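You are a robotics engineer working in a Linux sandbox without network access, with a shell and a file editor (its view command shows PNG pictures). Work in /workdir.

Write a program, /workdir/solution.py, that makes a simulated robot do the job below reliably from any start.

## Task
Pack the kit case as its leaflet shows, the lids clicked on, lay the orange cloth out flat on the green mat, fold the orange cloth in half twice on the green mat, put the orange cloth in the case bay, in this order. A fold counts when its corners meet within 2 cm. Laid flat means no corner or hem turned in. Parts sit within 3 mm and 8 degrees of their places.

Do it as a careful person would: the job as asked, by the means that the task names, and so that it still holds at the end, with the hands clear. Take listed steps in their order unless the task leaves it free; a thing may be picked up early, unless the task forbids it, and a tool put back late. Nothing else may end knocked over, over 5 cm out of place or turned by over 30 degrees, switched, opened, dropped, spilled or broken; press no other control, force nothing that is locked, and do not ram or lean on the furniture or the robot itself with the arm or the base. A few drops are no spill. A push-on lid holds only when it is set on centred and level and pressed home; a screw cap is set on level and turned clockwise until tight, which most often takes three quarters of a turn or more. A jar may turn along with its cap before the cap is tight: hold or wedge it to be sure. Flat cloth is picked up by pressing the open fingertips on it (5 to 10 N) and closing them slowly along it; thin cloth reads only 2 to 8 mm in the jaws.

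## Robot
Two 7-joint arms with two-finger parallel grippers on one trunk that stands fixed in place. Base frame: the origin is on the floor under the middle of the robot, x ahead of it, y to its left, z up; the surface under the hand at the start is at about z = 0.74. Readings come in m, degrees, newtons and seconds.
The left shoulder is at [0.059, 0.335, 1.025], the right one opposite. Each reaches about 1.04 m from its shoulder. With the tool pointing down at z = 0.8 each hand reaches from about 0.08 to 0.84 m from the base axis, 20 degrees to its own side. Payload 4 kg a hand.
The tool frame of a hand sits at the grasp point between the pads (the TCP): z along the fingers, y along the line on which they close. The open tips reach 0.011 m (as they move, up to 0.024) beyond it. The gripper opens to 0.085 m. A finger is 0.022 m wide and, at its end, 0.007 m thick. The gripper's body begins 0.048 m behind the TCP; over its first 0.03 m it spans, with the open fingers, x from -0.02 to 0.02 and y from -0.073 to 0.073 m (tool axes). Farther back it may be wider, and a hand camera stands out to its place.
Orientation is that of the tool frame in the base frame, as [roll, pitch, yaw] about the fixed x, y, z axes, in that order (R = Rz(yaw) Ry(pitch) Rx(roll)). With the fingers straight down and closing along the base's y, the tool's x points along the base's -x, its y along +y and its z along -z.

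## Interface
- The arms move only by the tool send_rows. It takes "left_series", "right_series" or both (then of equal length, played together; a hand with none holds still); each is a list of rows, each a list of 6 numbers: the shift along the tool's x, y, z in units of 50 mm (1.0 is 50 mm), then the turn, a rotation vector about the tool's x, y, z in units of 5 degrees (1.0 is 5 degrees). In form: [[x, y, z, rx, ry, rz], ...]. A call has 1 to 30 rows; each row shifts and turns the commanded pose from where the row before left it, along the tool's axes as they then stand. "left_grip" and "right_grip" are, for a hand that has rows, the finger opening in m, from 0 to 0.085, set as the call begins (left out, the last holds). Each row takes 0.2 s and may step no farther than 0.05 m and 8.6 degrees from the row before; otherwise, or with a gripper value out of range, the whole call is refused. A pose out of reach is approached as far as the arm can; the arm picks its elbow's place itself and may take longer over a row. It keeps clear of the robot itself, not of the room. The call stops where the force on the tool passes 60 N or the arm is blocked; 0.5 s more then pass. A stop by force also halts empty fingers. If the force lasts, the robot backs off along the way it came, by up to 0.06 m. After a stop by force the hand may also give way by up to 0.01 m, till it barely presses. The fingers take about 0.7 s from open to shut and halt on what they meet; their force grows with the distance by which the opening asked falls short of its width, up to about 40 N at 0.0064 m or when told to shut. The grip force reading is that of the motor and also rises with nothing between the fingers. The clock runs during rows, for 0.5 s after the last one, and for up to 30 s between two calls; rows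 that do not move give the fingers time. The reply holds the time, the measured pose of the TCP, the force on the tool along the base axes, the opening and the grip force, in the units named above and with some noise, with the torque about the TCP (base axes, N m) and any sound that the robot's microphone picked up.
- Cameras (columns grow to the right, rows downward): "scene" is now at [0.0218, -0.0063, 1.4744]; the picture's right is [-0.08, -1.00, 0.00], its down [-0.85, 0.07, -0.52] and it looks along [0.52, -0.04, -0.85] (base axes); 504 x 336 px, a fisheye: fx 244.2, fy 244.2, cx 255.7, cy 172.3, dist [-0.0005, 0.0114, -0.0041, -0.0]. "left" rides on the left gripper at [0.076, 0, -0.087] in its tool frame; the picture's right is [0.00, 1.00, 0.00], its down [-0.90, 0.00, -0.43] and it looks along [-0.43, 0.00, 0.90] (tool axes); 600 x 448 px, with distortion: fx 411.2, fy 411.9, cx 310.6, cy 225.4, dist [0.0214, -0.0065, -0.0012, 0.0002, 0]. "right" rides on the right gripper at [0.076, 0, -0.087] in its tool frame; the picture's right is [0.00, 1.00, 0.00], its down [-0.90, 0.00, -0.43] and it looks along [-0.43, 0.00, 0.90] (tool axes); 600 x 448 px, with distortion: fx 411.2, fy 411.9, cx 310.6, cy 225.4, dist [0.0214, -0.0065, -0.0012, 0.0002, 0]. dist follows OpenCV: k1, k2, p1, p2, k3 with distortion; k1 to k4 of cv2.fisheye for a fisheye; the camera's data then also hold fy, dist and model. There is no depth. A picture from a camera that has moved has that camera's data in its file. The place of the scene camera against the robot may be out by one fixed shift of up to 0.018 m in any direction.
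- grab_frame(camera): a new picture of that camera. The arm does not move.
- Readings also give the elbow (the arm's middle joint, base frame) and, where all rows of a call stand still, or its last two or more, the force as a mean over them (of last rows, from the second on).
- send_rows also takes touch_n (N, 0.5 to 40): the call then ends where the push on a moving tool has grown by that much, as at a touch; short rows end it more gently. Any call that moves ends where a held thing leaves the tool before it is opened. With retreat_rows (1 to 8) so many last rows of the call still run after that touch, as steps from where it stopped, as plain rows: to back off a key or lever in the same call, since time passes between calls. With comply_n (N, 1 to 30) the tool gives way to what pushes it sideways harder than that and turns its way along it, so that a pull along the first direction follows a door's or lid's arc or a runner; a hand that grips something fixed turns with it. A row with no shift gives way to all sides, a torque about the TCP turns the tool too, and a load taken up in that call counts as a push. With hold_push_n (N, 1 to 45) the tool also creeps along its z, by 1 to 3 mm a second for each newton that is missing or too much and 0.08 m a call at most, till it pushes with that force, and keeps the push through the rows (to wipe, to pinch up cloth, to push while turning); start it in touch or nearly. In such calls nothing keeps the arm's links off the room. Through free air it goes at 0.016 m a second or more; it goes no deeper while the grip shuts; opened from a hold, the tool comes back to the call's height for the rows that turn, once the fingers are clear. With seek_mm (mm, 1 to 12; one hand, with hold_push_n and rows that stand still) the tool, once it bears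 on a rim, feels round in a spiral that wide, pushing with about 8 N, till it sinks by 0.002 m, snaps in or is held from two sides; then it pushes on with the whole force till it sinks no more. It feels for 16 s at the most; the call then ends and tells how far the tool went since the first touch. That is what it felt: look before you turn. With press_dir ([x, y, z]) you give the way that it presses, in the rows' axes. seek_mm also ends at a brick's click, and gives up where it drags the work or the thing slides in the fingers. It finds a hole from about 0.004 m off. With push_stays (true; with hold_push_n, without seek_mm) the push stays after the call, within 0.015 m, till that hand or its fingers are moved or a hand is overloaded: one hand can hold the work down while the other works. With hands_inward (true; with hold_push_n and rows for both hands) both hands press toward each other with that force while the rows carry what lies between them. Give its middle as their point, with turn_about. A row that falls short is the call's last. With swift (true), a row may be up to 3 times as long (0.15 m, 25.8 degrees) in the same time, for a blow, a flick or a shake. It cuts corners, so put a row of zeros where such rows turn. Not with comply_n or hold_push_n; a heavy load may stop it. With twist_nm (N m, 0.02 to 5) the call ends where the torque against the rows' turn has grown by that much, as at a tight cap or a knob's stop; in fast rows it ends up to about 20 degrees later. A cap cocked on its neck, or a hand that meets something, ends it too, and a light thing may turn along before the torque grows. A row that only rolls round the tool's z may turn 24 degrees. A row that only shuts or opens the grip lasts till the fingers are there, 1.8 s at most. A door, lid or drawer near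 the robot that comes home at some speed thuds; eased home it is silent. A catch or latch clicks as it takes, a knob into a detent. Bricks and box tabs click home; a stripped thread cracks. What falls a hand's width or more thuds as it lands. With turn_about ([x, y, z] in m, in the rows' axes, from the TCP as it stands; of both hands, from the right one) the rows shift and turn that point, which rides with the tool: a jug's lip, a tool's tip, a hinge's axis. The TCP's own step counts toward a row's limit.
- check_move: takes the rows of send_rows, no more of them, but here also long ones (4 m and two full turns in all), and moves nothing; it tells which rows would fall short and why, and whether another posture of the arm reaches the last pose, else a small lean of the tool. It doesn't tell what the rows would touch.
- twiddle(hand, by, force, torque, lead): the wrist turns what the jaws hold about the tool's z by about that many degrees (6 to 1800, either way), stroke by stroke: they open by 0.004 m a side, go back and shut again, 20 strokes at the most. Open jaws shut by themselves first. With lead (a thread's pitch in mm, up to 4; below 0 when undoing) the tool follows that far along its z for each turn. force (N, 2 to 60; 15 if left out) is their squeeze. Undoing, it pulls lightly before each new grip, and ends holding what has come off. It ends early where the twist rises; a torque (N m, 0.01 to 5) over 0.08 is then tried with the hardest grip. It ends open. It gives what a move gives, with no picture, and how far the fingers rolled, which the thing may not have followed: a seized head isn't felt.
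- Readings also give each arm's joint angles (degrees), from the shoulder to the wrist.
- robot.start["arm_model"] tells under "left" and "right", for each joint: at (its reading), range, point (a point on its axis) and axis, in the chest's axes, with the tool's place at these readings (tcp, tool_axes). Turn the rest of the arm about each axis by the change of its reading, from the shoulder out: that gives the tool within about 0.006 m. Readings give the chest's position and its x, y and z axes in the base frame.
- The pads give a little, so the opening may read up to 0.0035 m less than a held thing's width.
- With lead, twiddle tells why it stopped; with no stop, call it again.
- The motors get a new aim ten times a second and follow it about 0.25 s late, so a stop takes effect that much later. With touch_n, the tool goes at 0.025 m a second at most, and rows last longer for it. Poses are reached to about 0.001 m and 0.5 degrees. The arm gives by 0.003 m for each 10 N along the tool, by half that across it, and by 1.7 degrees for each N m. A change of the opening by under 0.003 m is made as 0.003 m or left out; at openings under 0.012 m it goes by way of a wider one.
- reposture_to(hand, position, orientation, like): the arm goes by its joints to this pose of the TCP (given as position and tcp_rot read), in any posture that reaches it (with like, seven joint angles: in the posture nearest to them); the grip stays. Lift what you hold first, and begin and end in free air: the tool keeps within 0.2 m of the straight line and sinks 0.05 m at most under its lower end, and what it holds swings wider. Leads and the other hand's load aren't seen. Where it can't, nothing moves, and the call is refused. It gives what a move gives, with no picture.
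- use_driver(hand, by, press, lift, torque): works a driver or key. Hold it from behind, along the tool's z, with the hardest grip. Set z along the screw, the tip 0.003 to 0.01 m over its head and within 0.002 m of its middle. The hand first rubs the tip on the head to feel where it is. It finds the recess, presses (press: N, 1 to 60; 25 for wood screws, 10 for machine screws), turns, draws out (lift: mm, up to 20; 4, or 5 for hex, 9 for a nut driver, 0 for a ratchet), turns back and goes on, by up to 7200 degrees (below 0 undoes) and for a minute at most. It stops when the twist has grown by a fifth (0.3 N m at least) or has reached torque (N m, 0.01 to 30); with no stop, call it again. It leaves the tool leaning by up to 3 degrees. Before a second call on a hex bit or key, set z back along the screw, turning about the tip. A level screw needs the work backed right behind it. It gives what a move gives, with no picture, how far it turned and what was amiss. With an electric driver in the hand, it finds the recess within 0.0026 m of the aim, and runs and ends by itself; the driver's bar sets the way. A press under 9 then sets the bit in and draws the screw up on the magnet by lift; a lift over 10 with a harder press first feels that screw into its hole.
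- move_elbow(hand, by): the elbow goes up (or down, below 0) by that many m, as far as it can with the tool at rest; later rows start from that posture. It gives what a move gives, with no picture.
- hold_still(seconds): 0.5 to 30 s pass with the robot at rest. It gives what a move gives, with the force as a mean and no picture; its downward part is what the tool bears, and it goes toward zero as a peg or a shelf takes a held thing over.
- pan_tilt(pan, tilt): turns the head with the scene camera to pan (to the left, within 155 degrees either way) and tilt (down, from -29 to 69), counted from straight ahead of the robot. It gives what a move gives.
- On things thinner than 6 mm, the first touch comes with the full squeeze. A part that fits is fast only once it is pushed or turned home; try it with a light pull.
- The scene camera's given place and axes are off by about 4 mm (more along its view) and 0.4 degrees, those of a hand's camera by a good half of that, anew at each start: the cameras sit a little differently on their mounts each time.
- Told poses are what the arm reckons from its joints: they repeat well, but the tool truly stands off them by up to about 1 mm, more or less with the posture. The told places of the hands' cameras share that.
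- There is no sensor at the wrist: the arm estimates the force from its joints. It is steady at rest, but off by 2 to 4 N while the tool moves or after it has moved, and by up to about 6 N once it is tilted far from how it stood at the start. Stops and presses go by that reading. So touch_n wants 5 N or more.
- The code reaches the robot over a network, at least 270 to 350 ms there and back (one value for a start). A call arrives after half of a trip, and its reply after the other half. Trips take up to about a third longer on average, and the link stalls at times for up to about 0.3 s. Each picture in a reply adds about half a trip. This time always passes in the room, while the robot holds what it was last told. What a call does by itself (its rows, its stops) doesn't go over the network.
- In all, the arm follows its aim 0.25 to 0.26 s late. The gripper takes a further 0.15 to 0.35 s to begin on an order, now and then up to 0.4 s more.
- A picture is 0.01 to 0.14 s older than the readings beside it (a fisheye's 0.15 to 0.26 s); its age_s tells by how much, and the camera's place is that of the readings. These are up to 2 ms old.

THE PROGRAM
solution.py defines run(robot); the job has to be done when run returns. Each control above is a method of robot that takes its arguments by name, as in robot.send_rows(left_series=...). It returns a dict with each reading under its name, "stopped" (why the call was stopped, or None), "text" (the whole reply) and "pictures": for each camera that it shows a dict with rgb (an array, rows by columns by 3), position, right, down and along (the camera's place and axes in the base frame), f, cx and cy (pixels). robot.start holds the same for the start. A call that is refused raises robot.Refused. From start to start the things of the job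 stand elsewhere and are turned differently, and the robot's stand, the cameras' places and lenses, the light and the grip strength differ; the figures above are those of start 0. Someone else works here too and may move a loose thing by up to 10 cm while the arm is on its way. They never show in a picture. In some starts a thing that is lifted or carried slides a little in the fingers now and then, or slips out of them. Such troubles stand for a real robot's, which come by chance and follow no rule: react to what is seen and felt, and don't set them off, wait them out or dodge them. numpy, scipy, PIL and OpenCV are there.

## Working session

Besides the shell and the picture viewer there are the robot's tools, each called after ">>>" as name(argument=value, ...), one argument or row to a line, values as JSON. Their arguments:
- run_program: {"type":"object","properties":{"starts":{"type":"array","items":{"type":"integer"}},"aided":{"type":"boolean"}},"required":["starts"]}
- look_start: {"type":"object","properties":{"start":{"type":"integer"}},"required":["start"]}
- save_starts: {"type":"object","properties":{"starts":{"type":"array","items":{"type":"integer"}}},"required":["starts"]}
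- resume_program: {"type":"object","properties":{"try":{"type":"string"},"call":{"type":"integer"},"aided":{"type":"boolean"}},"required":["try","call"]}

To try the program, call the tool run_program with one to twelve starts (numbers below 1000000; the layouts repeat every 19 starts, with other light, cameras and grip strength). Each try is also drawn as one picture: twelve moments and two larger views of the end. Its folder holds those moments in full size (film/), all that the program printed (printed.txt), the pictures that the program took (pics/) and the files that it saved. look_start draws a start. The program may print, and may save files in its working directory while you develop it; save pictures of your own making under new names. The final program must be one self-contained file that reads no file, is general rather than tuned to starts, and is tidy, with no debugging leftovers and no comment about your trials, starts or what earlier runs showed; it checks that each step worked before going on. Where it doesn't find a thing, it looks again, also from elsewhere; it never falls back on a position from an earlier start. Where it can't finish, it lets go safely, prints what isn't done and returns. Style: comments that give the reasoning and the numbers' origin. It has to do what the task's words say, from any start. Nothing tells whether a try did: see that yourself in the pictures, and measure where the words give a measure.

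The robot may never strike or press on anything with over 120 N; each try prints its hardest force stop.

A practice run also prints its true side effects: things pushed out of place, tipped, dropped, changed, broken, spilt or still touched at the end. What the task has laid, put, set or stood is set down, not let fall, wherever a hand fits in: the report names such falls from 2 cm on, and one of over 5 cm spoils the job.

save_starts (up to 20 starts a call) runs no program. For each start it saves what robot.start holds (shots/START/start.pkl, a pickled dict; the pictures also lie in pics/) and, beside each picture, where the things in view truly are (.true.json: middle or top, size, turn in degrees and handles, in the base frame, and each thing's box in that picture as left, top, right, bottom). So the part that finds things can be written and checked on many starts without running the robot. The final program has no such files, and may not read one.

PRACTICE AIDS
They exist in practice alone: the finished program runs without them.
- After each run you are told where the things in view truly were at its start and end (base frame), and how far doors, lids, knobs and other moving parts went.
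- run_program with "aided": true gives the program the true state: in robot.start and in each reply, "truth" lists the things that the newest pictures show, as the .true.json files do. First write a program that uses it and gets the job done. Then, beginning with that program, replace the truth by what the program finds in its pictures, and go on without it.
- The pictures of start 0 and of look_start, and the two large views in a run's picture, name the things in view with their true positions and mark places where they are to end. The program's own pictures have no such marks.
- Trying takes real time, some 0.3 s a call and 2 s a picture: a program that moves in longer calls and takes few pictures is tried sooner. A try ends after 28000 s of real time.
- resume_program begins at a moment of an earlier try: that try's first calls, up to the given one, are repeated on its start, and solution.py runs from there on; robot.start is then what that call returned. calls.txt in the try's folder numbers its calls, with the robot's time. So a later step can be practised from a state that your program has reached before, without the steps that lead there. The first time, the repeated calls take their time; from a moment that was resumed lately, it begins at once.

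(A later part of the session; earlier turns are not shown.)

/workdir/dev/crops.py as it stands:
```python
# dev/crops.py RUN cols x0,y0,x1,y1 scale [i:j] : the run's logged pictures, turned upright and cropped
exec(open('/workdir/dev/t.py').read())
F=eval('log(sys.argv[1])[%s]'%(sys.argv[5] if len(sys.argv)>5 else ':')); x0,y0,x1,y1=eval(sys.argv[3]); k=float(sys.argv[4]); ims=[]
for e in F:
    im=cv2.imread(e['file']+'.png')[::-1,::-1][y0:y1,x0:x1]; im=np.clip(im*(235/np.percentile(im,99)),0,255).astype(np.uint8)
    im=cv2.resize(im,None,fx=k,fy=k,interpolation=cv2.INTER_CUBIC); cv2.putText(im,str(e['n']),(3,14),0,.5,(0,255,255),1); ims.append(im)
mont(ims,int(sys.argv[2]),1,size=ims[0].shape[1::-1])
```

```bash
cd /workdir; tail -50 runs/068_start87/log.txt | cut -c1-200; python dev/crops.py 068_start87 4 60,60,600,360 0.85 7:
```

```text
78 r 0.6228 -0.1387 0.7910 -270 -0 4 F -0.7 -1.2 -1.2 w 0.0297 0.1 q 23 50 13 73 -17 57 -95 t 725.2 960  
79 pic left 390_left [[0.506, 0.014, 0.746], [0.517, 0.013, 0.741], [0.51, 0.015, 0.743], [0.503, 0.012, 0.745]] 0.27 0.757
NOTE 79 clear     at 506 14 744  -0   0   2 |  -4  -2   1 |   4   2  -1 |  10  -0  -3 top 17 spread 15
80 l 0.6237 0.0099 0.8197 270 -0 -15 F -0.3 0.2 -0.8 w 0.0301 0.0 q 19 52 -6 65 -10 57 -108 t 726.9 964  
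80 r 0.6228 -0.1392 0.8196 -270 -0 4 F -1.1 -1.1 -0.4 w 0.0297 0.1 q 23 48 14 71 -16 60 -95 t 726.9 964  
81 l 0.4013 0.4008 1.0011 180 -0 0 F -0.3 -1.4 -1.2 w 0.0851 0.1 q -29 8 -20 102 3 70 8 t 730.9 970  
81 r 0.6639 -0.1153 1.0594 -180 25 -0 F -1.6 -0.2 -0.9 w 0.0851 0.0 q 25 28 1 67 10 61 -27 t 730.9 970  
82 pic right 394_right
SHEET 0.257 [ 0.5694 -0.0697] -87.4 [0.1797 0.1288] 0.005
83 r 0.4021 -0.4003 0.9994 -180 0 0 F -0.3 1.0 0.1 w 0.0851 0.0 q -5 6 7 103 -1 69 13 t 735.7 979  
84 l 0.6729 0.2509 1.0599 180 25 -0 F -1.3 -0.9 -0.3 w 0.0851 0.1 q -4 25 -23 74 18 57 -20 t 738.6 983  
85 pic left 397_left
86 l 0.6183 0.0372 0.8899 273 -2 -6 F -0.1 -0.1 1.2 w 0.036 0.2 q 22 49 -5 54 -2 74 -117 t 744.3 993  
86 r 0.6259 -0.1712 0.8891 -267 -2 6 F -0.6 -0.5 -1.4 w 0.0364 0.1 q 20 45 16 64 -18 73 -89 t 744.3 993  
87 l 0.6194 0.0010 0.7999 273 -2 -6 F -0.6 0.3 -0.1 w 0.036 0.0 q 25 57 -4 56 -3 65 -119 t 745.8 995  
87 r 0.6253 -0.1358 0.7999 -267 -2 6 F -0.9 -0.5 -2.2 w 0.0364 0.1 q 22 51 15 68 -20 63 -90 t 745.8 995  
88 l 0.6208 0.0011 0.7601 273 -2 -6 F 1.2 -0.3 0.6 w 0.036 0.0 q 25 59 -3 57 -3 61 -118 t 747.1 997  
88 r 0.6264 -0.1355 0.7604 -267 -2 6 F 0.7 -1.4 -2.5 w 0.0364 0.0 q 22 54 14 70 -21 58 -89 t 747.1 997  
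89 l 0.6208 0.0010 0.7437 273 -2 -6 F -1.6 -0.1 2.1 w 0.036 0.4 q 24 61 -5 58 -1 59 -119 t 749.3 1007 {'touch_n': 5} ["stopped in row 7 (left hand): the force on the tool changed by as much as was ask
90 r 0.6263 -0.1357 0.7411 -267 -2 6 F -0.6 -0.5 1.0 w 0.0364 0.4 q 22 56 14 70 -22 56 -88 t 751.5 1020 {'touch_n': 5} ["stopped in row 6 (right hand): the force on the tool changed by as much as was 
91 l 0.6203 0.0008 0.7429 273 -2 -6 F -1.3 0.4 6.9 w 0.0364 1.3 q 24 61 -5 58 -1 59 -119 t 753.0 1029 {'hold_push_n': 9} 
91 r 0.6266 -0.1357 0.7406 -267 -2 6 F -1.2 -1.1 8.4 w 0.0367 1.0 q 22 56 14 70 -22 56 -88 t 753.0 1029 {'hold_push_n': 9} 
92 pic left 404_left [[0.506, 0.014, 0.745], [0.517, 0.013, 0.741], [0.51, 0.015, 0.743], [0.503, 0.012, 0.744]] 0.26 0.757
NOTE 92 pinned    at 506 14 744  -0   0   2 |  -4  -2   0 |   4   2  -0 |  10  -0  -2 top 17 spread 14
93 l 0.6155 -0.0002 0.7441 272 -2 -6 F 0.2 -0.8 8.5 w 0.0252 0.1 q 25 60 -5 59 -1 58 -119 t 755.2 1044  
93 r 0.6225 -0.1356 0.7413 -267 -2 6 F -0.1 -1.4 10.3 w 0.0273 1.3 q 22 55 14 72 -22 55 -88 t 755.2 1044  
94 l 0.6099 -0.0012 0.7446 273 -1 -6 F 4.0 -0.2 6.5 w 0.0164 4.7 q 25 59 -5 61 -1 57 -119 t 756.9 1055  
94 r 0.6177 -0.1359 0.7422 -267 -2 6 F 0.9 -1.8 11.1 w 0.0175 1.0 q 22 55 14 74 -22 54 -88 t 756.9 1055  
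95 pic left 407_left [[0.507, 0.013, 0.745], [0.518, 0.013, 0.741], [0.511, 0.014, 0.743], [0.505, 0.011, 0.744]] 0.24 0.759
NOTE 95 half      at 508 12 744  -1   0   2 |  -3  -2   0 |   3   2  -0 |  10   0  -2 top 19 spread 13
96 l 0.6048 -0.0007 0.7452 273 -2 -6 F 3.0 0.9 9.6 w 0.0115 16.2 q 25 59 -5 62 -2 56 -119 t 759.2 1072  
96 r 0.6125 -0.1355 0.7426 -267 -2 6 F 1.9 -0.1 11.0 w 0.0115 16.2 q 23 54 14 75 -22 53 -88 t 759.2 1072  
97 l 0.5975 -0.0027 0.7448 272 -2 -6 F 1.1 0.5 8.5 w 0.0049 37.5 q 25 58 -5 64 -2 55 -119 t 760.8 1086  
97 r 0.6060 -0.1327 0.7441 -267 -2 6 F 0.5 4.4 13.2 w 0.0053 26.7 q 23 53 14 77 -22 52 -88 t 760.8 1086  
98 l 0.5957 -0.0021 0.7474 273 -2 -6 F 1.9 -2.7 0.6 w 0.0049 37.8 q 26 58 -5 64 -2 56 -120 t 762.4 1101  
98 r 0.6031 -0.1332 0.7463 -267 -2 6 F 0.0 3.9 3.1 w 0.0046 22.7 q 23 53 14 77 -22 52 -88 t 762.4 1101  
99 l 0.5957 -0.0021 0.7473 273 -2 -6 F 1.9 -2.8 0.7 w 0.0049 37.6 q 26 58 -5 64 -2 56 -120 t 763.7 1111  
99 r 0.6031 -0.1332 0.7463 -267 -2 6 F 0.0 4.0 3.0 w 0.0046 22.8 q 23 53 14 77 -22 52 -88 t 763.7 1111  
GRIP [0.0049, 0.0046]
100 pic left 412_left [[0.5, 0.013, 0.745], [0.504, 0.01, 0.741], [0.496, 0.012, 0.743], [0.489, 0.008, 0.744]] 0.23 0.768
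NOTE 100 ploughed  at 492 10 744   8   3   2 |  -4  -2   0 |   4   2  -0 |  12   0  -2 top 28 spread 15
101 l 0.6002 -0.0019 0.9000 272 0 -6 F 0.6 -5.5 -0.7 w 0.0049 37.8 q 27 47 -3 57 -2 72 -121 t 766.4 1135  
101 r 0.6075 -0.1354 0.8970 -267 -1 6 F -0.5 4.6 -1.9 w 0.0032 37.9 q 24 42 17 69 -18 70 -92 t 766.4 1135  
102 pic left 414_left [[0.588, 0.01, 0.795], [0.606, 0.009, 0.789], [0.594, 0.017, 0.787], [0.588, 0.013, 0.786]] 0.08 0.916
NOTE 102 hang      at 591 15 786  -3  -5   8 |  -3  -2  -0 |   3   2   0 |  15  -6   2 top 176 spread 19
103 l 0.5986 0.3197 0.9032 270 0 -6 F 0.1 -9.1 0.9 w 0.0049 38.0 q -5 37 -5 77 -2 66 -87 t 770.1 1161  
103 r 0.5991 0.1850 0.8979 -270 5 11 F -1.4 6.4 -1.4 w 0.0032 37.8 q 45 60 17 31 -21 78 -126 t 770.1 1161  
104 l 0.7231 0.3209 0.8104 270 -0 -6 F -1.1 -8.2 1.2 w 0.0049 37.5 q -3 60 -3 47 -3 73 -86 t 773.5 1192  
104 r 0.7226 0.1870 0.8094 -270 16 18 F -2.3 8.3 -2.1 w 0.0032 37.9 q 39 70 15 30 -23 57 -117 t 773.5 1192  
END real time up
```

View /workdir/v/a.png

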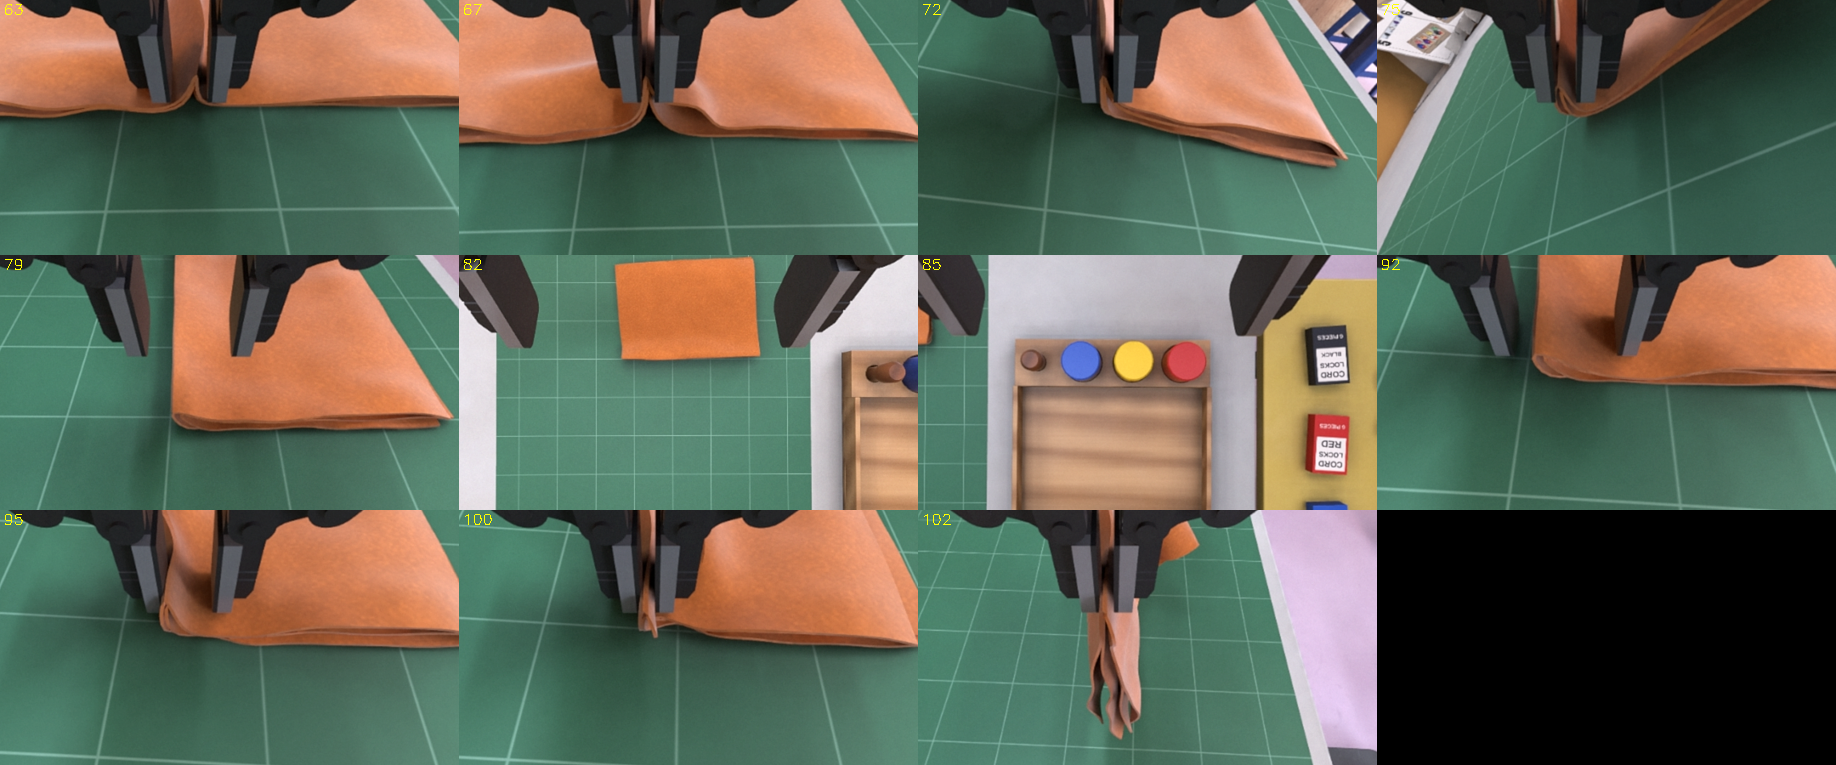

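```bash
cd /workdir; cp -r src src_068; cat src/00_head.py src/10_motion.py src/28_eyes.py src/90_main.py
```

```text
"""Pack the kit case, then lay the cloth flat, fold it twice and stow it in the case's bay.

Lengths are in metres, angles in degrees, all in the base frame.  The sizes of the things are
those of this kit and this cloth; where they are is always taken from the pictures.
"""
import contextlib
import functools
import itertools
from collections import namedtuple

import cv2
import numpy as np
from scipy.ndimage import gaussian_filter1d, maximum_filter1d
from scipy.optimize import least_squares
from scipy.spatial.transform import Rotation

TABLE = 0.74                                # height of the bench and of the thin mat on it
HANDS = ('left', 'right')
SIDE = {'left': 1, 'right': -1}


class Trouble(Exception):
    """A step did not go as meant; whoever catches this looks again and repeats it."""


def vec(*values):
    return np.array(values, float)


def norm(v):
    return np.linalg.norm(v, axis=-1)


def unit(v):
    return v / max(norm(v), 1e-9)


def heading(angle):
    return vec(np.cos(np.radians(angle)), np.sin(np.radians(angle)))


def bearing(v):
    return np.degrees(np.arctan2(v[1], v[0]))


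def wrap(angle, period=360):
    return (angle + period / 2) % period - period / 2


def turned(points, angle):
    c, s = heading(angle)
    return np.asarray(points) @ np.array([[c, s], [-s, c]])


def at_height(points, z):
    points = np.asarray(points, float)
    return np.concatenate([points, np.broadcast_to(z, points.shape[:-1])[..., None]], -1)


def circle(radius, count=36):
    return radius * heading(np.arange(count) * 360 / count).T


# ---------------------------------------------------------------------------------- motion
# A pose is (x, y, z, yaw, lean x, lean y).  x, y, z is the end of the shut fingers.  The hand
# camera stands out toward yaw + 180 and the jaws close along yaw + 90.  The lean tips the
# fingers from straight down toward that horizontal direction, by its length in degrees.

TIP = 0.024                                 # the shut fingertips beyond the TCP
WRIST = 0.3335                              # fingertips to wrist centre, from the arm model
ARM = 0.26, 0.715                           # shoulder to wrist: the elbow allows 0.23 to 0.735
SHOULDER = {hand: vec(0.059, 0.335 * SIDE[hand], 1.025) for hand in HANDS}
FINGERS_DOWN = np.diag([-1.0, 1.0, -1.0])
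WIDE = 0.085
ROW_TIME = 0.2
ELBOW_UP = [0, 15, 0, 90, 0, 70, 0]         # the posture with every roll joint in mid-range


def pose(xy, z, yaw, lean=(0, 0)):
    return vec(xy[0], xy[1], z, yaw, lean[0], lean[1])


def shifted(p, xy=(0, 0), z=0.0):
    return p + vec(xy[0], xy[1], z, 0, 0, 0)


def tool_frame(p):
    """The TCP's place and axes at a pose."""
    turn = Rotation.from_rotvec([p[5], -p[4], 0], degrees=True) \
        * Rotation.from_euler('z', p[3], degrees=True)
    axes = turn.as_matrix() @ FINGERS_DOWN
    return p[:3] - TIP * axes[:, 2], axes


def stretch_of(hand, p):
    return norm(p[:3] - WRIST * tool_frame(p)[1][:, 2] - SHOULDER[hand])


def reachable(hand, p, along=None):
    """The pose, leant from or to the shoulder (or along a given line) till the arm gets there."""
    p = p.copy()
    away = unit((p[:3] - SHOULDER[hand])[:2])
    if along is not None:
        away = along * np.sign(along @ away)
    for _ in range(100):
        stretch = stretch_of(hand, p)
        if ARM[0] <= stretch <= ARM[1]:
            break
        p[4:] += 0.5 * away * np.sign(stretch - ARM[1])
    return p


def yaw_room(hand, p):
    """Degrees left before the last joint ends, which it does with the camera under the forearm."""
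    middle = 180 * SIDE[hand] + bearing(p[:3] - SHOULDER[hand])
    return 170 - abs(p[3] - middle)


def rows_between(a, b, speed):
    """How many rows a move takes at that speed and at 8 degrees a row, just under the limit."""
    step = b - a
    travel = norm(step[:3]) + TIP * np.radians(norm(step[4:]))
    return max(travel / (speed * ROW_TIME), (abs(step[3]) + norm(step[4:])) / 8)


class Arms:
    """Moves the hands through poses.  Rows are worked out from the pose last read."""

    def __init__(self, robot):
        self.robot = robot
        self.readings = dict(robot.start)
        self.yaw = {hand: 0.0 for hand in HANDS}

    def frame(self, hand):
        turn = Rotation.from_euler('xyz', self.readings[hand + '_tcp_rot'], degrees=True)
        return vec(*self.readings[hand + '_position']), turn.as_matrix()

    def pose(self, hand):
        tcp, axes = self.frame(hand)
        lean = unit(axes[:2, 2]) * np.degrees(np.arccos(np.clip(-axes[2, 2], -1, 1)))
        upright = Rotation.from_rotvec([-lean[1], lean[0], 0], degrees=True).as_matrix() @ axes
        yaw = self.yaw[hand] + wrap(bearing(-upright[:, 0]) - self.yaw[hand])
        return vec(*(tcp + TIP * axes[:, 2]), yaw, *lean)

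    def width(self, hand):
        return self.readings[hand + '_grip_width']

    def push(self, hand):
        return vec(*self.readings[hand + '_contact_force'])

    def call(self, control, **arguments):
        try:
            reply = getattr(self.robot, control)(**arguments)
        except self.robot.Refused as refusal:
            raise Trouble(f'{control} was refused: {refusal}') from refusal
        self.readings.update(reply)
        return reply

    def play(self, paths, grips=None, slips=3, **options):
        """One row per pose.  Any stop but the touch that was asked for is trouble.

        A stop for a lost thing also comes when cloth merely settles in the jaws.  The move then
        goes on from the nearest pose, so many times; the jaws' reading tells afterwards which it was.
        """
        series = {}
        for hand, path in paths.items():
            frames = [self.frame(hand)] + [tool_frame(p) for p in path]
            series[hand] = [
                [*(axes.T @ (next_tcp - tcp) / 0.05).round(6).tolist(),
                 *(Rotation.from_matrix(axes.T @ next_axes).as_rotvec(degrees=True) / 5)
                 .round(6).tolist()]
                for (tcp, axes), (next_tcp, next_axes) in zip(frames, frames[1:])]
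        opening = {hand + '_grip': float(width) for hand, width in (grips or {}).items()}
        count = len(path)
        for first in range(0, count, 20):       # 20 rows turn less than half way round
            rows = {hand + '_series': series[hand][first:first + 20] for hand in paths}
            reply = self.call('send_rows', **rows, **opening, **options)
            opening = {}
            for hand in paths:
                self.yaw[hand] = self.pose(hand)[3]
            if 'left the tool' in (reply['stopped'] or ''):
                if not slips:
                    return reply
                row = min(range(first, min(first + 20, count)), key=lambda row: sum(
                    rows_between(self.pose(hand), paths[hand][row], 0.2) for hand in paths))
                return self.play({hand: paths[hand][row:] for hand in paths}, grips, slips - 1, **options)
            if reply['stopped']:
                if 'as much as was asked' in reply['stopped']:
                    return reply
                raise Trouble(reply['stopped'])
            if 'out of reach' in reply['text']:
                raise Trouble('a hand fell short of its pose')
        return reply

    def move(self, targets, grips=None, speed=0.2, settle=0, **options):
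        """Straight to the targets; then so many still rows."""
        starts = {hand: self.pose(hand) for hand in targets}
        count = max(1, *(rows_between(starts[hand], targets[hand], speed) for hand in targets))
        shares = [*np.linspace(0, 1, int(np.ceil(count)) + 1)[1:], *[1] * settle]
        paths = {hand: [starts[hand] + share * (targets[hand] - starts[hand]) for share in shares]
                 for hand in targets}
        return self.play(paths, grips, **options)

    def go(self, hand, target, grip=None, **options):
        return self.move({hand: target}, None if grip is None else {hand: grip}, **options)

    def trace(self, hand, stops, speed):
        """Through these poses without a halt."""
        path = [self.pose(hand)]
        for stop in stops:
            path += list(np.linspace(path[-1], stop, int(rows_between(path[-1], stop, speed)) + 2)[1:])
        return self.play({hand: path[1:] + path[-1:]})

    def hold(self, grips, rows=1, **options):
        """Set the fingers with the hands standing still.  A gripper may be late to begin, so wait
        till each has come to its opening or squeezes something.
        """
        ways = {hand: np.sign(width - self.width(hand)) for hand, width in grips.items()}
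        for order in (grips, None, None, None):
            before = {hand: self.width(hand) for hand in grips}
            self.play({hand: [self.pose(hand)] * rows for hand in grips}, order, **options)
            if all((width - self.width(hand)) * ways[hand] < 0.002
                   or self.readings[hand + '_finger_force'] > (8 if abs(self.width(hand) - before[hand]) < 0.001 else 25)
                   for hand, width in grips.items()):
                break

    def rise(self, hands, z, **options):
        """Straight up to a height, if not there yet."""
        poses = {hand: self.pose(hand) for hand in hands}
        targets = {hand: reachable(hand, shifted(p, z=z - p[2]))
                   for hand, p in poses.items() if p[2] < z - 0.002}
        if targets:
            self.move(targets, **options)

    @staticmethod
    def rest(hand):
        """Beside the work, high above it and out of the other arm's way."""
        return pose((0.40, 0.40 * SIDE[hand]), 1.0, 180 * SIDE[hand])

    def park(self, hands):
        self.rise(hands, 0.88)
        self.move({hand: self.rest(hand) for hand in hands}, {hand: WIDE for hand in hands})

    def unwind(self, hand):
        """To the resting pose by the joints, which also puts the elbow in its best place."""
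        tcp, _ = tool_frame(self.rest(hand))
        self.call('reposture_to', hand=hand, position=tcp.tolist(), orientation=[180, 0, 0],
                  like=ELBOW_UP)
        self.yaw[hand] = 180.0 * SIDE[hand]

    def keep_posture(self, hand):
        """The arm picks its elbow's place itself and may swing it right over.  Call this at rest."""
        if abs(self.readings[hand + '_joint angles'][2]) > 60:
            self.unwind(hand)


# ---------------------------------------------------------------------------------- looking

class Eyes:
    """Takes the pictures, with each hand's camera corrected once it has been calibrated."""

    def __init__(self, arms):
        self.arms = arms
        self.fix = {camera: np.zeros(6) for camera in (*HANDS, 'scene')}
        self.mounts = {hand: [] for hand in HANDS}

    def reading_offset(self, hand):
        """The pose readings stand up to 1 mm off the frame in which the camera's place is told.

        That offset is fixed in the room while the mount turns with the hand, so pictures at
        several yaws tell them apart.
        """
        model = [np.hstack([np.eye(3), axes]) for _, axes in self.mounts[hand]] + [0.5 * np.eye(3, 6)]
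        told = [place for place, _ in self.mounts[hand]] + [np.zeros(3)]
        return np.linalg.lstsq(np.concatenate(model), np.concatenate(told), rcond=None)[0][:3]

    def look(self, camera):
        picture = dict(self.arms.call('grab_frame', camera=camera)['pictures'][camera])
        if camera not in HANDS:
            return View(picture)
        tcp, axes = self.arms.frame(camera)
        self.mounts[camera].append((picture['position'] - tcp, axes))
        picture['position'] = picture['position'] - self.reading_offset(camera)
        view = View(picture, self.fix[camera])
        view.hide_fingers(tcp, axes, self.arms.width(camera))
        return view

    def look_from(self, hand, p, grip=None):
        self.arms.go(hand, reachable(hand, p), grip, settle=1)
        return self.look(hand)

    @staticmethod
    def above(hand, xy):
        """The camera 45 cm over xy; the hand leans by the camera's own 25 degrees to look straight down."""
        return reachable(hand, pose(xy - vec(0.022, 0), 1.06, 180 * SIDE[hand], (25, 0)))

    def overhead(self, hand, xy, grip=None):
        self.arms.rise([hand], 0.88)
        return self.look_from(hand, self.above(hand, xy), grip)

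    def find_work(self):
        """The mat and the case, roughly, from the head's camera.  Both hands must be at rest."""
        bench = Plan((0.1, -0.9), (1.1, 0.9), 0.005)
        for pan, tilt in ((0, 55), (30, 50), (-30, 50)):
            self.arms.call('pan_tilt', pan=pan, tilt=tilt)
            view = self.look('scene')
            mat, _, mat_score = find_rectangle([view], 'green', MAT, TABLE, bench)
            case, yaw, case_score = find_rectangle([view], 'wood', CASE, TABLE + 0.015, bench,
                                                   range(-40, 41, 5))
            if min(mat_score, case_score) > 0.4:
                return mat, Case(case, yaw), view
        raise Trouble('the mat and the case are nowhere to be seen')

    def calibrate(self, hand, mat):
        """One view of the mat from high up and three low ones with the hand turned.

        Gives the mat's middle as the first of them shows it.
        """
        side = SIDE[hand]
        views = [self.overhead(hand, mat, WIDE)]
        for z, yaw in ((0.93, 180), (0.87, 90), (0.87, 260)):
            views.append(self.look_from(hand, pose(mat + vec(-0.14, 0.08 * side), z, yaw * side)))
        try:
            self.fix[hand] = calibrate(views)
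        except Trouble as trouble:
            print(f'The {hand} camera stays as told: {trouble}.')
        views[0].correct(self.fix[hand])
        self.arms.park([hand])
        return find_rectangle(views[:1], 'green', MAT, TABLE, Plan(mat - 0.36, mat + 0.36, 0.0025))[0]


# ---------------------------------------------------------------------------------- the job

def run(robot):
    arms = Arms(robot)
    eyes = Eyes(arms)
    to_do = ['pack the kit', 'lay the cloth flat, fold it twice and put it in the bay',
             'make sure that the parts still sit right']
    try:
        for hand in HANDS:
            arms.unwind(hand)
        mat, case, view = eyes.find_work()
        for hand in HANDS:
            mat = eyes.calibrate(hand, mat)
        kit = Kit(arms, eyes, case, view)
        kit.pack()
        to_do.pop(0)
        say('NOTE', 'PACKED')
        Cloth(arms, eyes, mat, kit).finish()
        to_do.pop(0)
        kit.recheck()
        to_do.pop(0)
    except Trouble as trouble:
        say('END', trouble)
        print(f'Stopped because {trouble}.  Not done: {"; ".join(to_do)}.')
    with contextlib.suppress(Trouble):
        arms.park(HANDS)
    if not to_do:
        print('The kit is packed and the folded cloth lies in the bay.')
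```

```bash
cd /workdir; cat src/30_kit.py src/25_things.py
```

```text
# ---------------------------------------------------------------------------------- packing the kit

PACKER = 'left'                             # the case stands on this hand's side
PUSHER = ('dark', 'pusher')
CARRY_Z = 0.85                              # a held part's foot then clears the packed ones
HOVER_Z = 0.84
FOUND = 0.55                                # a part in view scores about 0.8, anything else under 0.5


def name_of(part):
    return ' '.join(part)


class Kit:
    """Pots into their wells, lids onto their pots, then the pusher, as the leaflet numbers them."""

    def __init__(self, arms, eyes, case, front_view):
        self.arms, self.eyes, self.case = arms, eyes, case
        self.find_case()
        order = self.case.colour_order(front_view)
        say('NOTE', order)
        self.homes = {(colour, kind): well for kind in ('pot', 'lid') for colour, well in zip(order, WELLS)}
        self.homes[PUSHER] = HOLE
        self.packed = set()
        self.places = {}
        self.cloth = np.zeros((0, 2))
        self.taken_at = None

    def loose(self):
        return [part for part in self.homes if part not in self.packed]

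    def find_case(self):
        """From straight above where it last was: first by its colour, then by its edges."""
        for shift in ((-0.05, 0), (-0.10, -0.10), (-0.10, 0.10)):
            view = self.eyes.overhead(PACKER, self.case.xy + shift)
            case, clearness = self.case.refitted([view], 0.008, 0.0013)
            if clearness < 0.65:
                plan = Plan(self.case.xy - 0.35, self.case.xy + 0.35, 0.003)
                xy, yaw, _ = find_rectangle([view], 'wood', CASE, BLOCK_TOP, plan, range(-45, 46, 3))
                case, clearness = Case(xy, yaw).refitted([view], 0.012, 0.0015)
            if clearness >= 0.65:
                self.case = case
                return view
        raise Trouble('the case is not to be seen')

    def survey(self):
        """Find the case and the loose parts; they lie before the case and on the mat."""
        views = [self.find_case()]
        views += [self.eyes.overhead(PACKER, self.case.xy + vec(-0.18, y), WIDE) for y in (0.09, -0.11, -0.31)]
        plan = Plan(self.case.xy - vec(0.45, 0.62), self.case.xy + vec(0.2, 0.32), 0.002)
        self.places = {}
        self.spot(views, plan)
        cloth = sum(plan.of(view, view.colour('cloth'), TABLE + 0.01) for view in views) \
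            > 0.7 * sum(plan.of(view, view.clear, TABLE + 0.01) for view in views) + 0.1
        cloth = cv2.morphologyEx(cloth.astype(np.uint8), cv2.MORPH_OPEN, plan.disc(0.014)) > 0
        self.cloth = plan.xy[cloth & (self.case.distance(plan.xy) > 0.01)][::7]

    def spot(self, views, plan):
        """Note where these views show loose parts; gives those that they show."""
        seen = {}
        for part in self.loose():
            found = find_part(views, part, plan, lambda xy: self.case.distance(xy) > 0.005)
            if found and found[0][1] > FOUND:
                seen[part] = found[0][0]
        self.places.update(seen)
        return seen

    def grasp_yaw(self, part, opening):
        """The yaw that leaves the open fingers and their links most room."""
        xy = self.places[part]

        def room(yaw):
            along = np.array([side * (opening / 2 + out) for side in (1, -1) for out in (0.004, 0.02)])
            fingers = xy + along[:, None] * heading(yaw + 90)
            gaps = [0.03, self.case.distance(fingers).min()]
            gaps += [norm(fingers - place).min() - SHAPES[other[1]].radius
                     for other, place in self.places.items() if other != part]
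            if len(self.cloth):
                gaps.append(norm(fingers[:, None] - self.cloth).min() + 0.005)
            return min(gaps) - 1e-5 * abs(yaw - 90)

        return max(range(70, 250, 10), key=room)

    def close_look(self, part, opening):
        """Hover over the part and find it again: it may have been moved meanwhile."""
        for _ in range(3):
            if part not in self.places:
                self.survey()
                continue
            self.arms.rise([PACKER], HOVER_Z)
            xy = self.places[part]
            view = self.eyes.look_from(PACKER, pose(xy, HOVER_Z, self.grasp_yaw(part, opening)), opening)
            if part not in self.spot([view], Plan(xy - 0.13, xy + 0.13, 0.002)):
                del self.places[part]
            elif norm(self.places[part] - xy) < 0.01:
                return
        raise Trouble(f'the {name_of(part)} is not to be found')

    def take(self, part):
        """Grip the standing part.  Gives its foot in the tool's axes, and the in-hand fit of that."""
        arms, shape = self.arms, SHAPES[part[1]]
        opening = 2 * shape.radius + 0.018
        self.close_look(part, opening)
        grip = pose(self.places[part], TABLE + shape.grip, self.grasp_yaw(part, opening))
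        arms.go(PACKER, shifted(grip, z=shape.height - shape.grip + 0.025), speed=0.1)
        if arms.go(PACKER, grip, speed=0.025, settle=1, touch_n=7)['stopped']:
            raise Trouble(f'the fingers met something on their way to the {name_of(part)}')
        # 9 mm under the width gives the full squeeze, so that the part does not swing in the pads.
        arms.hold({PACKER: 2 * shape.radius - 0.009}, 2)
        view = self.eyes.look(PACKER)
        xy, clearness = fit_standing([view], part[1], arms.pose(PACKER)[:2], TABLE, 0.005)
        if not self.holds(part) or clearness < 0.6:
            raise Trouble(f'the {name_of(part)} is not in the jaws')
        del self.places[part]
        self.taken_at = grip
        fingertips, axes = arms.pose(PACKER)[:3], arms.frame(PACKER)[1]
        return (at_height(xy, TABLE) - fingertips) @ axes, fit_held(view, part[1], fingertips, axes)

    def holds(self, part):
        return abs(self.arms.width(PACKER) + 0.001 - 2 * SHAPES[part[1]].radius) < 0.004

    def aim(self, part, grasp):
        """Look past the held part at its place.  Gives that place, the part's foot and its tilt."""
        arms, (foot, (first_shift, first_tilt, _)) = self.arms, grasp
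        for _ in range(3):
            yaw = 90 + self.case.yaw
            arms.rise([PACKER], CARRY_Z)
            view = self.eyes.look_from(PACKER, pose(self.case.at(self.homes[part]) + 0.03 * heading(yaw), CARRY_Z, yaw))
            if not self.holds(part):
                raise Trouble(f'the {name_of(part)} has slipped out')
            case, clearness = self.case.refitted([view], 0.005, 0.0007)
            if clearness > 0.6:
                break
            self.find_case()
        else:
            raise Trouble('the case is not where it was seen')
        self.case = case
        place = case.at(self.homes[part])
        if part[1] == 'lid':
            place, score = fit_part([view], (part[0], 'pot'), place, CASE_FLOOR, 0.003)
            if score < 0.4:
                raise Trouble(f'the {part[0]} pot does not stand open in its well')
        shift, tilt, _ = fit_held(view, part[1], arms.pose(PACKER)[:3], arms.frame(PACKER)[1])
        slide, tilt = shift - first_shift, tilt - first_tilt
        say('HELD', part, (foot * 1000).round(1), (slide * 1000).round(1), round(tilt, 1), round(clearness, 2))
        # The fit scatters by half a millimetre and a degree; smaller changes are none.
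        if norm(slide) < 0.0012 and abs(tilt) < 2.5:
            return place, foot, 0.0
        return place, foot + slide * (1, 0, 1), tilt if abs(tilt) > 2.5 else 0.0

    def insert(self, part, place, foot, tilt):
        """Twist the part in like a cork.

        The wells leave 0.6 mm all round, less than the arm's error, and their chamfers are too
        rough to guide a straight push.  While the part turns, friction acts round it and no
        longer against its sliding to the middle.
        """
        arms, shape = self.arms, SHAPES[part[1]]

        def with_foot_at(z, twist):
            yaw = 90 + self.case.yaw + twist
            p = pose(place, z, yaw, tilt * heading(yaw))
            p[:3] -= tool_frame(p)[1] @ foot
            return p

        arms.go(PACKER, with_foot_at(shape.mouth + 0.018, -25), settle=1)
        arms.go(PACKER, with_foot_at(shape.mouth + 0.002, -25), speed=0.05, settle=1)
        twists = [*np.linspace(-25, 25, 8), *np.linspace(25, -25, 9)[1:], -19, -13, -7, 0]
        slow_end = max(shape.mouth - 0.006, shape.seat + 0.002)
        heights = [*np.linspace(shape.mouth + 0.0015, slow_end, 16), *np.linspace(slow_end, shape.seat - 0.002, 5)[1:]]
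        heard = arms.play({PACKER: list(map(with_foot_at, heights, twists))}, touch_n=12)['text']

        def depth_left():
            return (arms.pose(PACKER)[:3] + arms.frame(PACKER)[1] @ foot)[2] - shape.seat

        if part[1] == 'lid' and depth_left() < 0.0045:
            heard += arms.play({PACKER: [arms.pose(PACKER)] * 7}, hold_push_n=25)['text']
        say('INSERT', part, round(depth_left() * 1000, 1), 'snap' in heard)
        return depth_left() < shape.mouth - shape.seat - 0.003, 'snap' in heard

    def let_go(self, part):
        self.taken_at = None
        self.arms.hold({PACKER: 2 * SHAPES[part[1]].radius + 0.012}, 2)
        self.arms.rise([PACKER], CARRY_Z)

    def put_back(self, part):
        """After trouble: a part that is still in the jaws is set down where it stood."""
        arms = self.arms
        if self.taken_at is not None and self.holds(part):
            arms.rise([PACKER], CARRY_Z)
            arms.go(PACKER, pose(self.taken_at[:2], CARRY_Z, self.taken_at[3]))
            arms.go(PACKER, shifted(self.taken_at, z=0.025), speed=0.1)
            arms.go(PACKER, self.taken_at, speed=0.025, touch_n=7)
        self.taken_at = None
        arms.hold({PACKER: 2 * SHAPES[part[1]].radius + 0.018}, 2)
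        arms.rise([PACKER], CARRY_Z)

    def seated(self, part):
        """Does the part stand upright at its place?  Tilted by 8 degrees its top is 5 mm off."""
        yaw, home = 90 + self.case.yaw, self.case.at(self.homes[part])
        view = self.eyes.look_from(PACKER, pose(home + 0.02 * heading(yaw), CARRY_Z + 0.01, yaw), WIDE)
        case, clearness = self.case.refitted([view], 0.005, 0.0007)
        if clearness > 0.6:
            self.case = case
        home = self.case.at(self.homes[part])
        xy, score = fit_part([view], part, home, SHAPES[part[1]].seat, 0.006)
        say('SEATED', part, ((xy - home) * 1000).round(1), round(score, 2), round(clearness, 2))
        return score > 0.4 and norm(xy - home) < (0.005 if part == PUSHER else 0.003)

    def press(self, part):
        """Fingertips on the part's top or rim, with the 30 N that the firmest push fit takes."""
        arms, shape = self.arms, SHAPES[part[1]]
        top = pose(self.case.at(self.homes[part]), shape.seat + shape.height, 90 + self.case.yaw)
        arms.go(PACKER, shifted(top, z=0.025), 0.034 if part[1] == 'pot' else 0.006, settle=2)
        heard = arms.go(PACKER, shifted(top, z=-0.005), speed=0.025, touch_n=6)['text']
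        heard += arms.play({PACKER: [arms.pose(PACKER)] * 8}, hold_push_n=30)['text']
        height = arms.pose(PACKER)[2] - top[2]
        arms.rise([PACKER], CARRY_Z)
        say('PRESS', part, round(height * 1000, 1), 'snap' in heard)
        return 'snap' in heard or height < 0.002

    def put(self, part):
        grasp = self.take(part)
        for _ in range(3):
            entered, clicked = self.insert(part, *self.aim(part, grasp))
            if entered or clicked:
                break
        else:
            raise Trouble(f'the {name_of(part)} does not go in')
        self.let_go(part)
        # The depth is only reckoned from the hand, in which the part may have slid; so look.
        if not ((clicked or part[1] != 'lid') and self.seated(part) or self.press(part) and self.seated(part)):
            raise Trouble(f'the {name_of(part)} does not sit right')
        self.packed.add(part)

    def pack(self):
        self.survey()
        for part in self.loose():
            for _ in range(3):
                try:
                    self.put(part)
                    break
                except Trouble as trouble:
                    say('TROUBLE', trouble)
                    self.put_back(part)
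                    self.places = {}
                    if self.seated(part) and self.press(part):
                        self.packed.add(part)
                        break
            else:
                raise Trouble(f'the {name_of(part)} could not be packed')
        self.find_case()

    def recheck(self):
        """The cloth has brushed over the lids and the pusher; what it has tilted is pressed back."""
        self.find_case()
        for part in self.homes:
            if part[1] != 'pot' and not (self.seated(part) or self.press(part) and self.seated(part)):
                raise Trouble(f'the {name_of(part)} no longer sits right')


# ---------------------------------------------------------------------------------- the kit's things
# The case, in its own frame: a tray with 6 mm walls and, along its front, a block with the wells.

CASE = vec(0.236, 0.240)
CASE_FLOOR = TABLE + 0.006
BLOCK_TOP = TABLE + 0.022
WALL_TOP = TABLE + 0.030
BLOCK_BACK = -0.060
WELLS = [vec(-0.089, 0.084), vec(-0.089, 0.024), vec(-0.089, -0.036)]
HOLE = vec(-0.089, -0.090)
BAY_MIDDLE = vec(0.026, 0)
BAY = vec(0.172, 0.228)
LEAFLET_ORDER = ('red', 'yellow', 'blue')   # the pots from left to right

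# The parts are turned shapes.  hulls: convex lengths from the top down, as (radius, height).
# rings: edges on the top.  grip: the fingertips' height over the foot.  seat: the foot's height
# once packed.  mouth: the height of the opening that it goes into.
Shape = namedtuple('Shape', 'radius height hulls rings grip seat mouth')
SHAPES = {
    'pot': Shape(0.022, 0.042, [[(0.022, 0), (0.022, 0.042)]], [0.0219, 0.0191],
                 0.021, CASE_FLOOR, BLOCK_TOP),
    'lid': Shape(0.022, 0.016, [[(0.0219, 0.007), (0.0219, 0.015), (0.0213, 0.016)]], [0.0213],
                 0.0065, CASE_FLOOR + 0.036, CASE_FLOOR + 0.042),
    'pusher': Shape(0.012, 0.056, [[(0.009, 0.030), (0.012, 0.040), (0.012, 0.050), (0.009, 0.056)],
                                   [(0.0088, 0), (0.0088, 0.030)]], [0.009],
                    0.032, CASE_FLOOR, BLOCK_TOP)}


class Case:
    def __init__(self, xy, yaw):
        self.xy, self.yaw = xy, yaw

    def at(self, local):
        return self.xy + turned(local, self.yaw)

    def local(self, xy):
        return turned(xy - self.xy, -self.yaw)

    def distance(self, xy):
        return norm(np.maximum(abs(self.local(xy)) - CASE / 2, 0))

    def covers(self, view):
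        """The case's part of a picture, with a margin; its wood is much like the cloth in colour."""
        box = np.concatenate([at_height(strokes(self.at(rectangle(CASE + 0.012)))[:, 0], z)
                              for z in (TABLE, WALL_TOP)])
        hull = cv2.convexHull(view.pixels(box).round().astype(np.int32))
        return cv2.fillConvexPoly(0 * view.clear, hull, 1) > 0

    def edges(self):
        """The block's top, both edges of each well's chamfer and both of the walls' top."""
        x, y = CASE / 2
        loops = [at_height([(-x, -y), (BLOCK_BACK, -y), (BLOCK_BACK, y), (-x, y)], BLOCK_TOP),
                 at_height([(BLOCK_BACK, -y), (x, -y), (x, y), (BLOCK_BACK, y),
                            (BLOCK_BACK, y - 0.006), (x - 0.006, y - 0.006),
                            (x - 0.006, 0.006 - y), (BLOCK_BACK, 0.006 - y)], WALL_TOP)]
        for middle, radius in [*((well, 0.0226) for well in WELLS), (HOLE, 0.0094)]:
            loops += [at_height(middle + circle(radius + wider), BLOCK_TOP - 0.0015 + wider)
                      for wider in (0, 0.0015)]
        lines = np.concatenate([strokes(loop) for loop in loops])
        return at_height(self.at(lines[..., :2]), lines[..., 2])

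    def refitted(self, views, span, step):
        """The case as these views show it, and how clearly.  It turns about its middle well."""
        pivot, lines = self.at(WELLS[1]), self.edges()

        def moved(points, values):
            return at_height(pivot + values[:2] + turned(points[..., :2] - pivot, values[2]), points[..., 2])

        sights = []
        for view in views:
            covered = cv2.dilate(sum(view.colour(name) for name in LEAFLET_ORDER), np.ones((7, 7)))
            sights.append((view, lines[view.sample(covered, view.pixels(lines.mean(1))[None])[0] < 0.5]))
        degrees = np.degrees(1 / 0.15)          # per metre of shift at the case's far end
        values, clearness = fit_edges(sights, moved, [span, span, span * degrees],
                                      [step, step, step * degrees])
        return Case(moved(at_height(self.xy, 0), values)[:2], self.yaw + values[2]), clearness

    def colour_order(self, view):
        """The colour tags on the front, under the wells; they repeat the leaflet's picture."""
        patch = np.stack(np.meshgrid(np.linspace(-0.012, 0.012, 9), np.linspace(0.006, 0.016, 5)), -1)
        shares = {}
        for index, well in enumerate(WELLS):
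            front = np.stack([0 * patch[..., 0] - CASE[0] / 2, well[1] + patch[..., 0]], -1)
            pixels = view.pixels(at_height(self.at(front), TABLE + patch[..., 1]))
            for name in LEAFLET_ORDER:
                shares[index, name] = view.sample(view.colour(name), pixels).mean()
        order = max(itertools.permutations(LEAFLET_ORDER),
                    key=lambda order: sum(shares[entry] for entry in enumerate(order)))
        return order if min(shares[entry] for entry in enumerate(order)) > 0.3 else LEAFLET_ORDER


def part_edges(view, shape, foot, axes=np.eye(3)):
    """The edges that a part shows to a view: the rings on its top and its outline."""
    def ring(radius, height):
        return foot + at_height(circle(radius), height) @ axes.T

    lines = [strokes(ring(radius, shape.height)) for radius in shape.rings]
    nearer = []
    for hull in shape.hulls:
        points = np.concatenate([ring(*entry) for entry in hull])
        pixels = view.pixels(points).astype(np.float32)
        order = cv2.convexHull(pixels, returnPoints=False)[:, 0]
        outline = strokes(points[order])
        lines.append(outline[[all(cv2.pointPolygonTest(cover, tuple(pixel), False) < 0 for cover in nearer)
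                              for pixel in view.pixels(outline.mean(1))]])
        nearer.append(pixels[order])
    return np.concatenate(lines)


def likeness(view, part, xy, z):
    """0 to 1: is the top of the part's colour, set off from what is round it, and open or shut?

    A lid's face is even to within a tenth; inside a pot's rim the light falls off by a fifth
    or more.
    """
    colour, kind = part
    shape = SHAPES[kind]

    def ring(image, radius, depth=0.0):
        points = at_height(xy + circle(radius), z + shape.height - depth)
        return view.sample(image, view.pixels(points[shown])[None])[0]

    shown = view.sees(at_height(xy + circle(shape.radius), z + shape.height))
    if not shown.any():
        return 0.0
    filled = ring(view.colour(colour), shape.radius - 0.003, 0.002).mean()
    spilt = ring(view.colour(colour), shape.radius + 0.004, 0.006).mean()
    score = min(filled / 0.8, 1) * min((1 - spilt) / 0.4, 1)
    if kind == 'pusher':
        return score if z == TABLE else 1.0     # in the case it is brown on brown
    face = np.array([ring(view.value, radius) for radius in (0.005, 0.011, 0.0172)]) + 0.001
    dark, bright = np.percentile(face, [10, 90])
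    under_rim = np.median(face[2] / (ring(view.value, 0.0208) + 0.001))
    shut = (np.clip((dark / bright - 0.82) / 0.08, 0, 1) + np.clip((under_rim - 0.9) / 0.07, 0, 1)) / 2
    return score * (0.4 + 0.6 * (shut if kind == 'lid' else 1 - shut))


def fit_standing(views, kind, xy, z, span):
    """Where near xy a part stands on the level z, and how clear its edges are."""
    for reach in (span, 0.002):
        sights = [(view, part_edges(view, SHAPES[kind], at_height(xy, z))) for view in views]
        shift, clearness = fit_edges(sights, lambda points, shift: points + at_height(shift, 0),
                                     [reach, reach], [0.001, 0.001])
        xy = xy + shift
    return xy, clearness


def fit_part(views, part, xy, z=TABLE, span=0.012):
    """The same from the views that show its top, with a score of about 0.8 if it is that part."""
    shape = SHAPES[part[1]]
    top = at_height(xy + circle(shape.radius, 12), z + shape.height)
    views = [view for view in views if view.sees(top).mean() > 0.8]
    if not views:
        return xy, 0.0
    xy, clearness = fit_standing(views, part[1], xy, z, span)
    return xy, clearness * np.mean([likeness(view, part, xy, z) for view in views])


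def fit_held(view, kind, fingertips, axes):
    """How a part sits in the jaws: its foot's shift in the tool's axes, and its tilt.

    The jaws centre it along y, so it can only slide along x and z and turn about y.
    """
    shape = SHAPES[kind]
    upright = axes @ FINGERS_DOWN
    foot = fingertips - upright[:, 2] * shape.grip
    middle = foot + upright[:, 2] * (shape.grip + shape.height) / 2

    def moved(points, values):
        turn = Rotation.from_rotvec(axes[:, 1] * values[3], degrees=True).as_matrix()
        return middle + (points - middle) @ turn.T + axes @ values[:3]

    values, clearness = fit_edges([(view, part_edges(view, shape, foot, upright))], moved,
                                  [0.009, 0.001, 0.013, 12], [0.0008, 0.001, 0.001, 3])
    return (moved(foot, values) - foot) @ axes, values[3], clearness


def find_part(views, part, plan, allowed):
    """The places where a part may be, best first, each with its score."""
    colour, kind = part
    shape = SHAPES[kind]
    z = TABLE + shape.height - 0.004
    disc = plan.disc(shape.radius - 0.003).astype(np.float32)
    band = plan.disc(shape.radius + 0.014).astype(np.float32)
    patch, seen = 0, 0
    for view in views:
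        mask = plan.of(view, view.colour(colour), z)
        inner, whole = (cv2.filter2D(mask, -1, kernel) for kernel in (disc, band))
        patch = patch + inner / disc.sum() - (whole - inner) / (band.sum() - disc.sum())
        seen = seen + plan.of(view, view.clear, z)
    patch = np.where(allowed(plan.xy), patch / np.maximum(seen, 1), 0)
    found = []
    for _ in range(4):
        xy, value = plan.best(patch)
        if value < 0.2:
            break
        found.append(fit_part(views, part, xy))
        patch[norm(plan.xy - xy) < 0.03] = 0
    return sorted(found, key=lambda entry: -entry[1])
```

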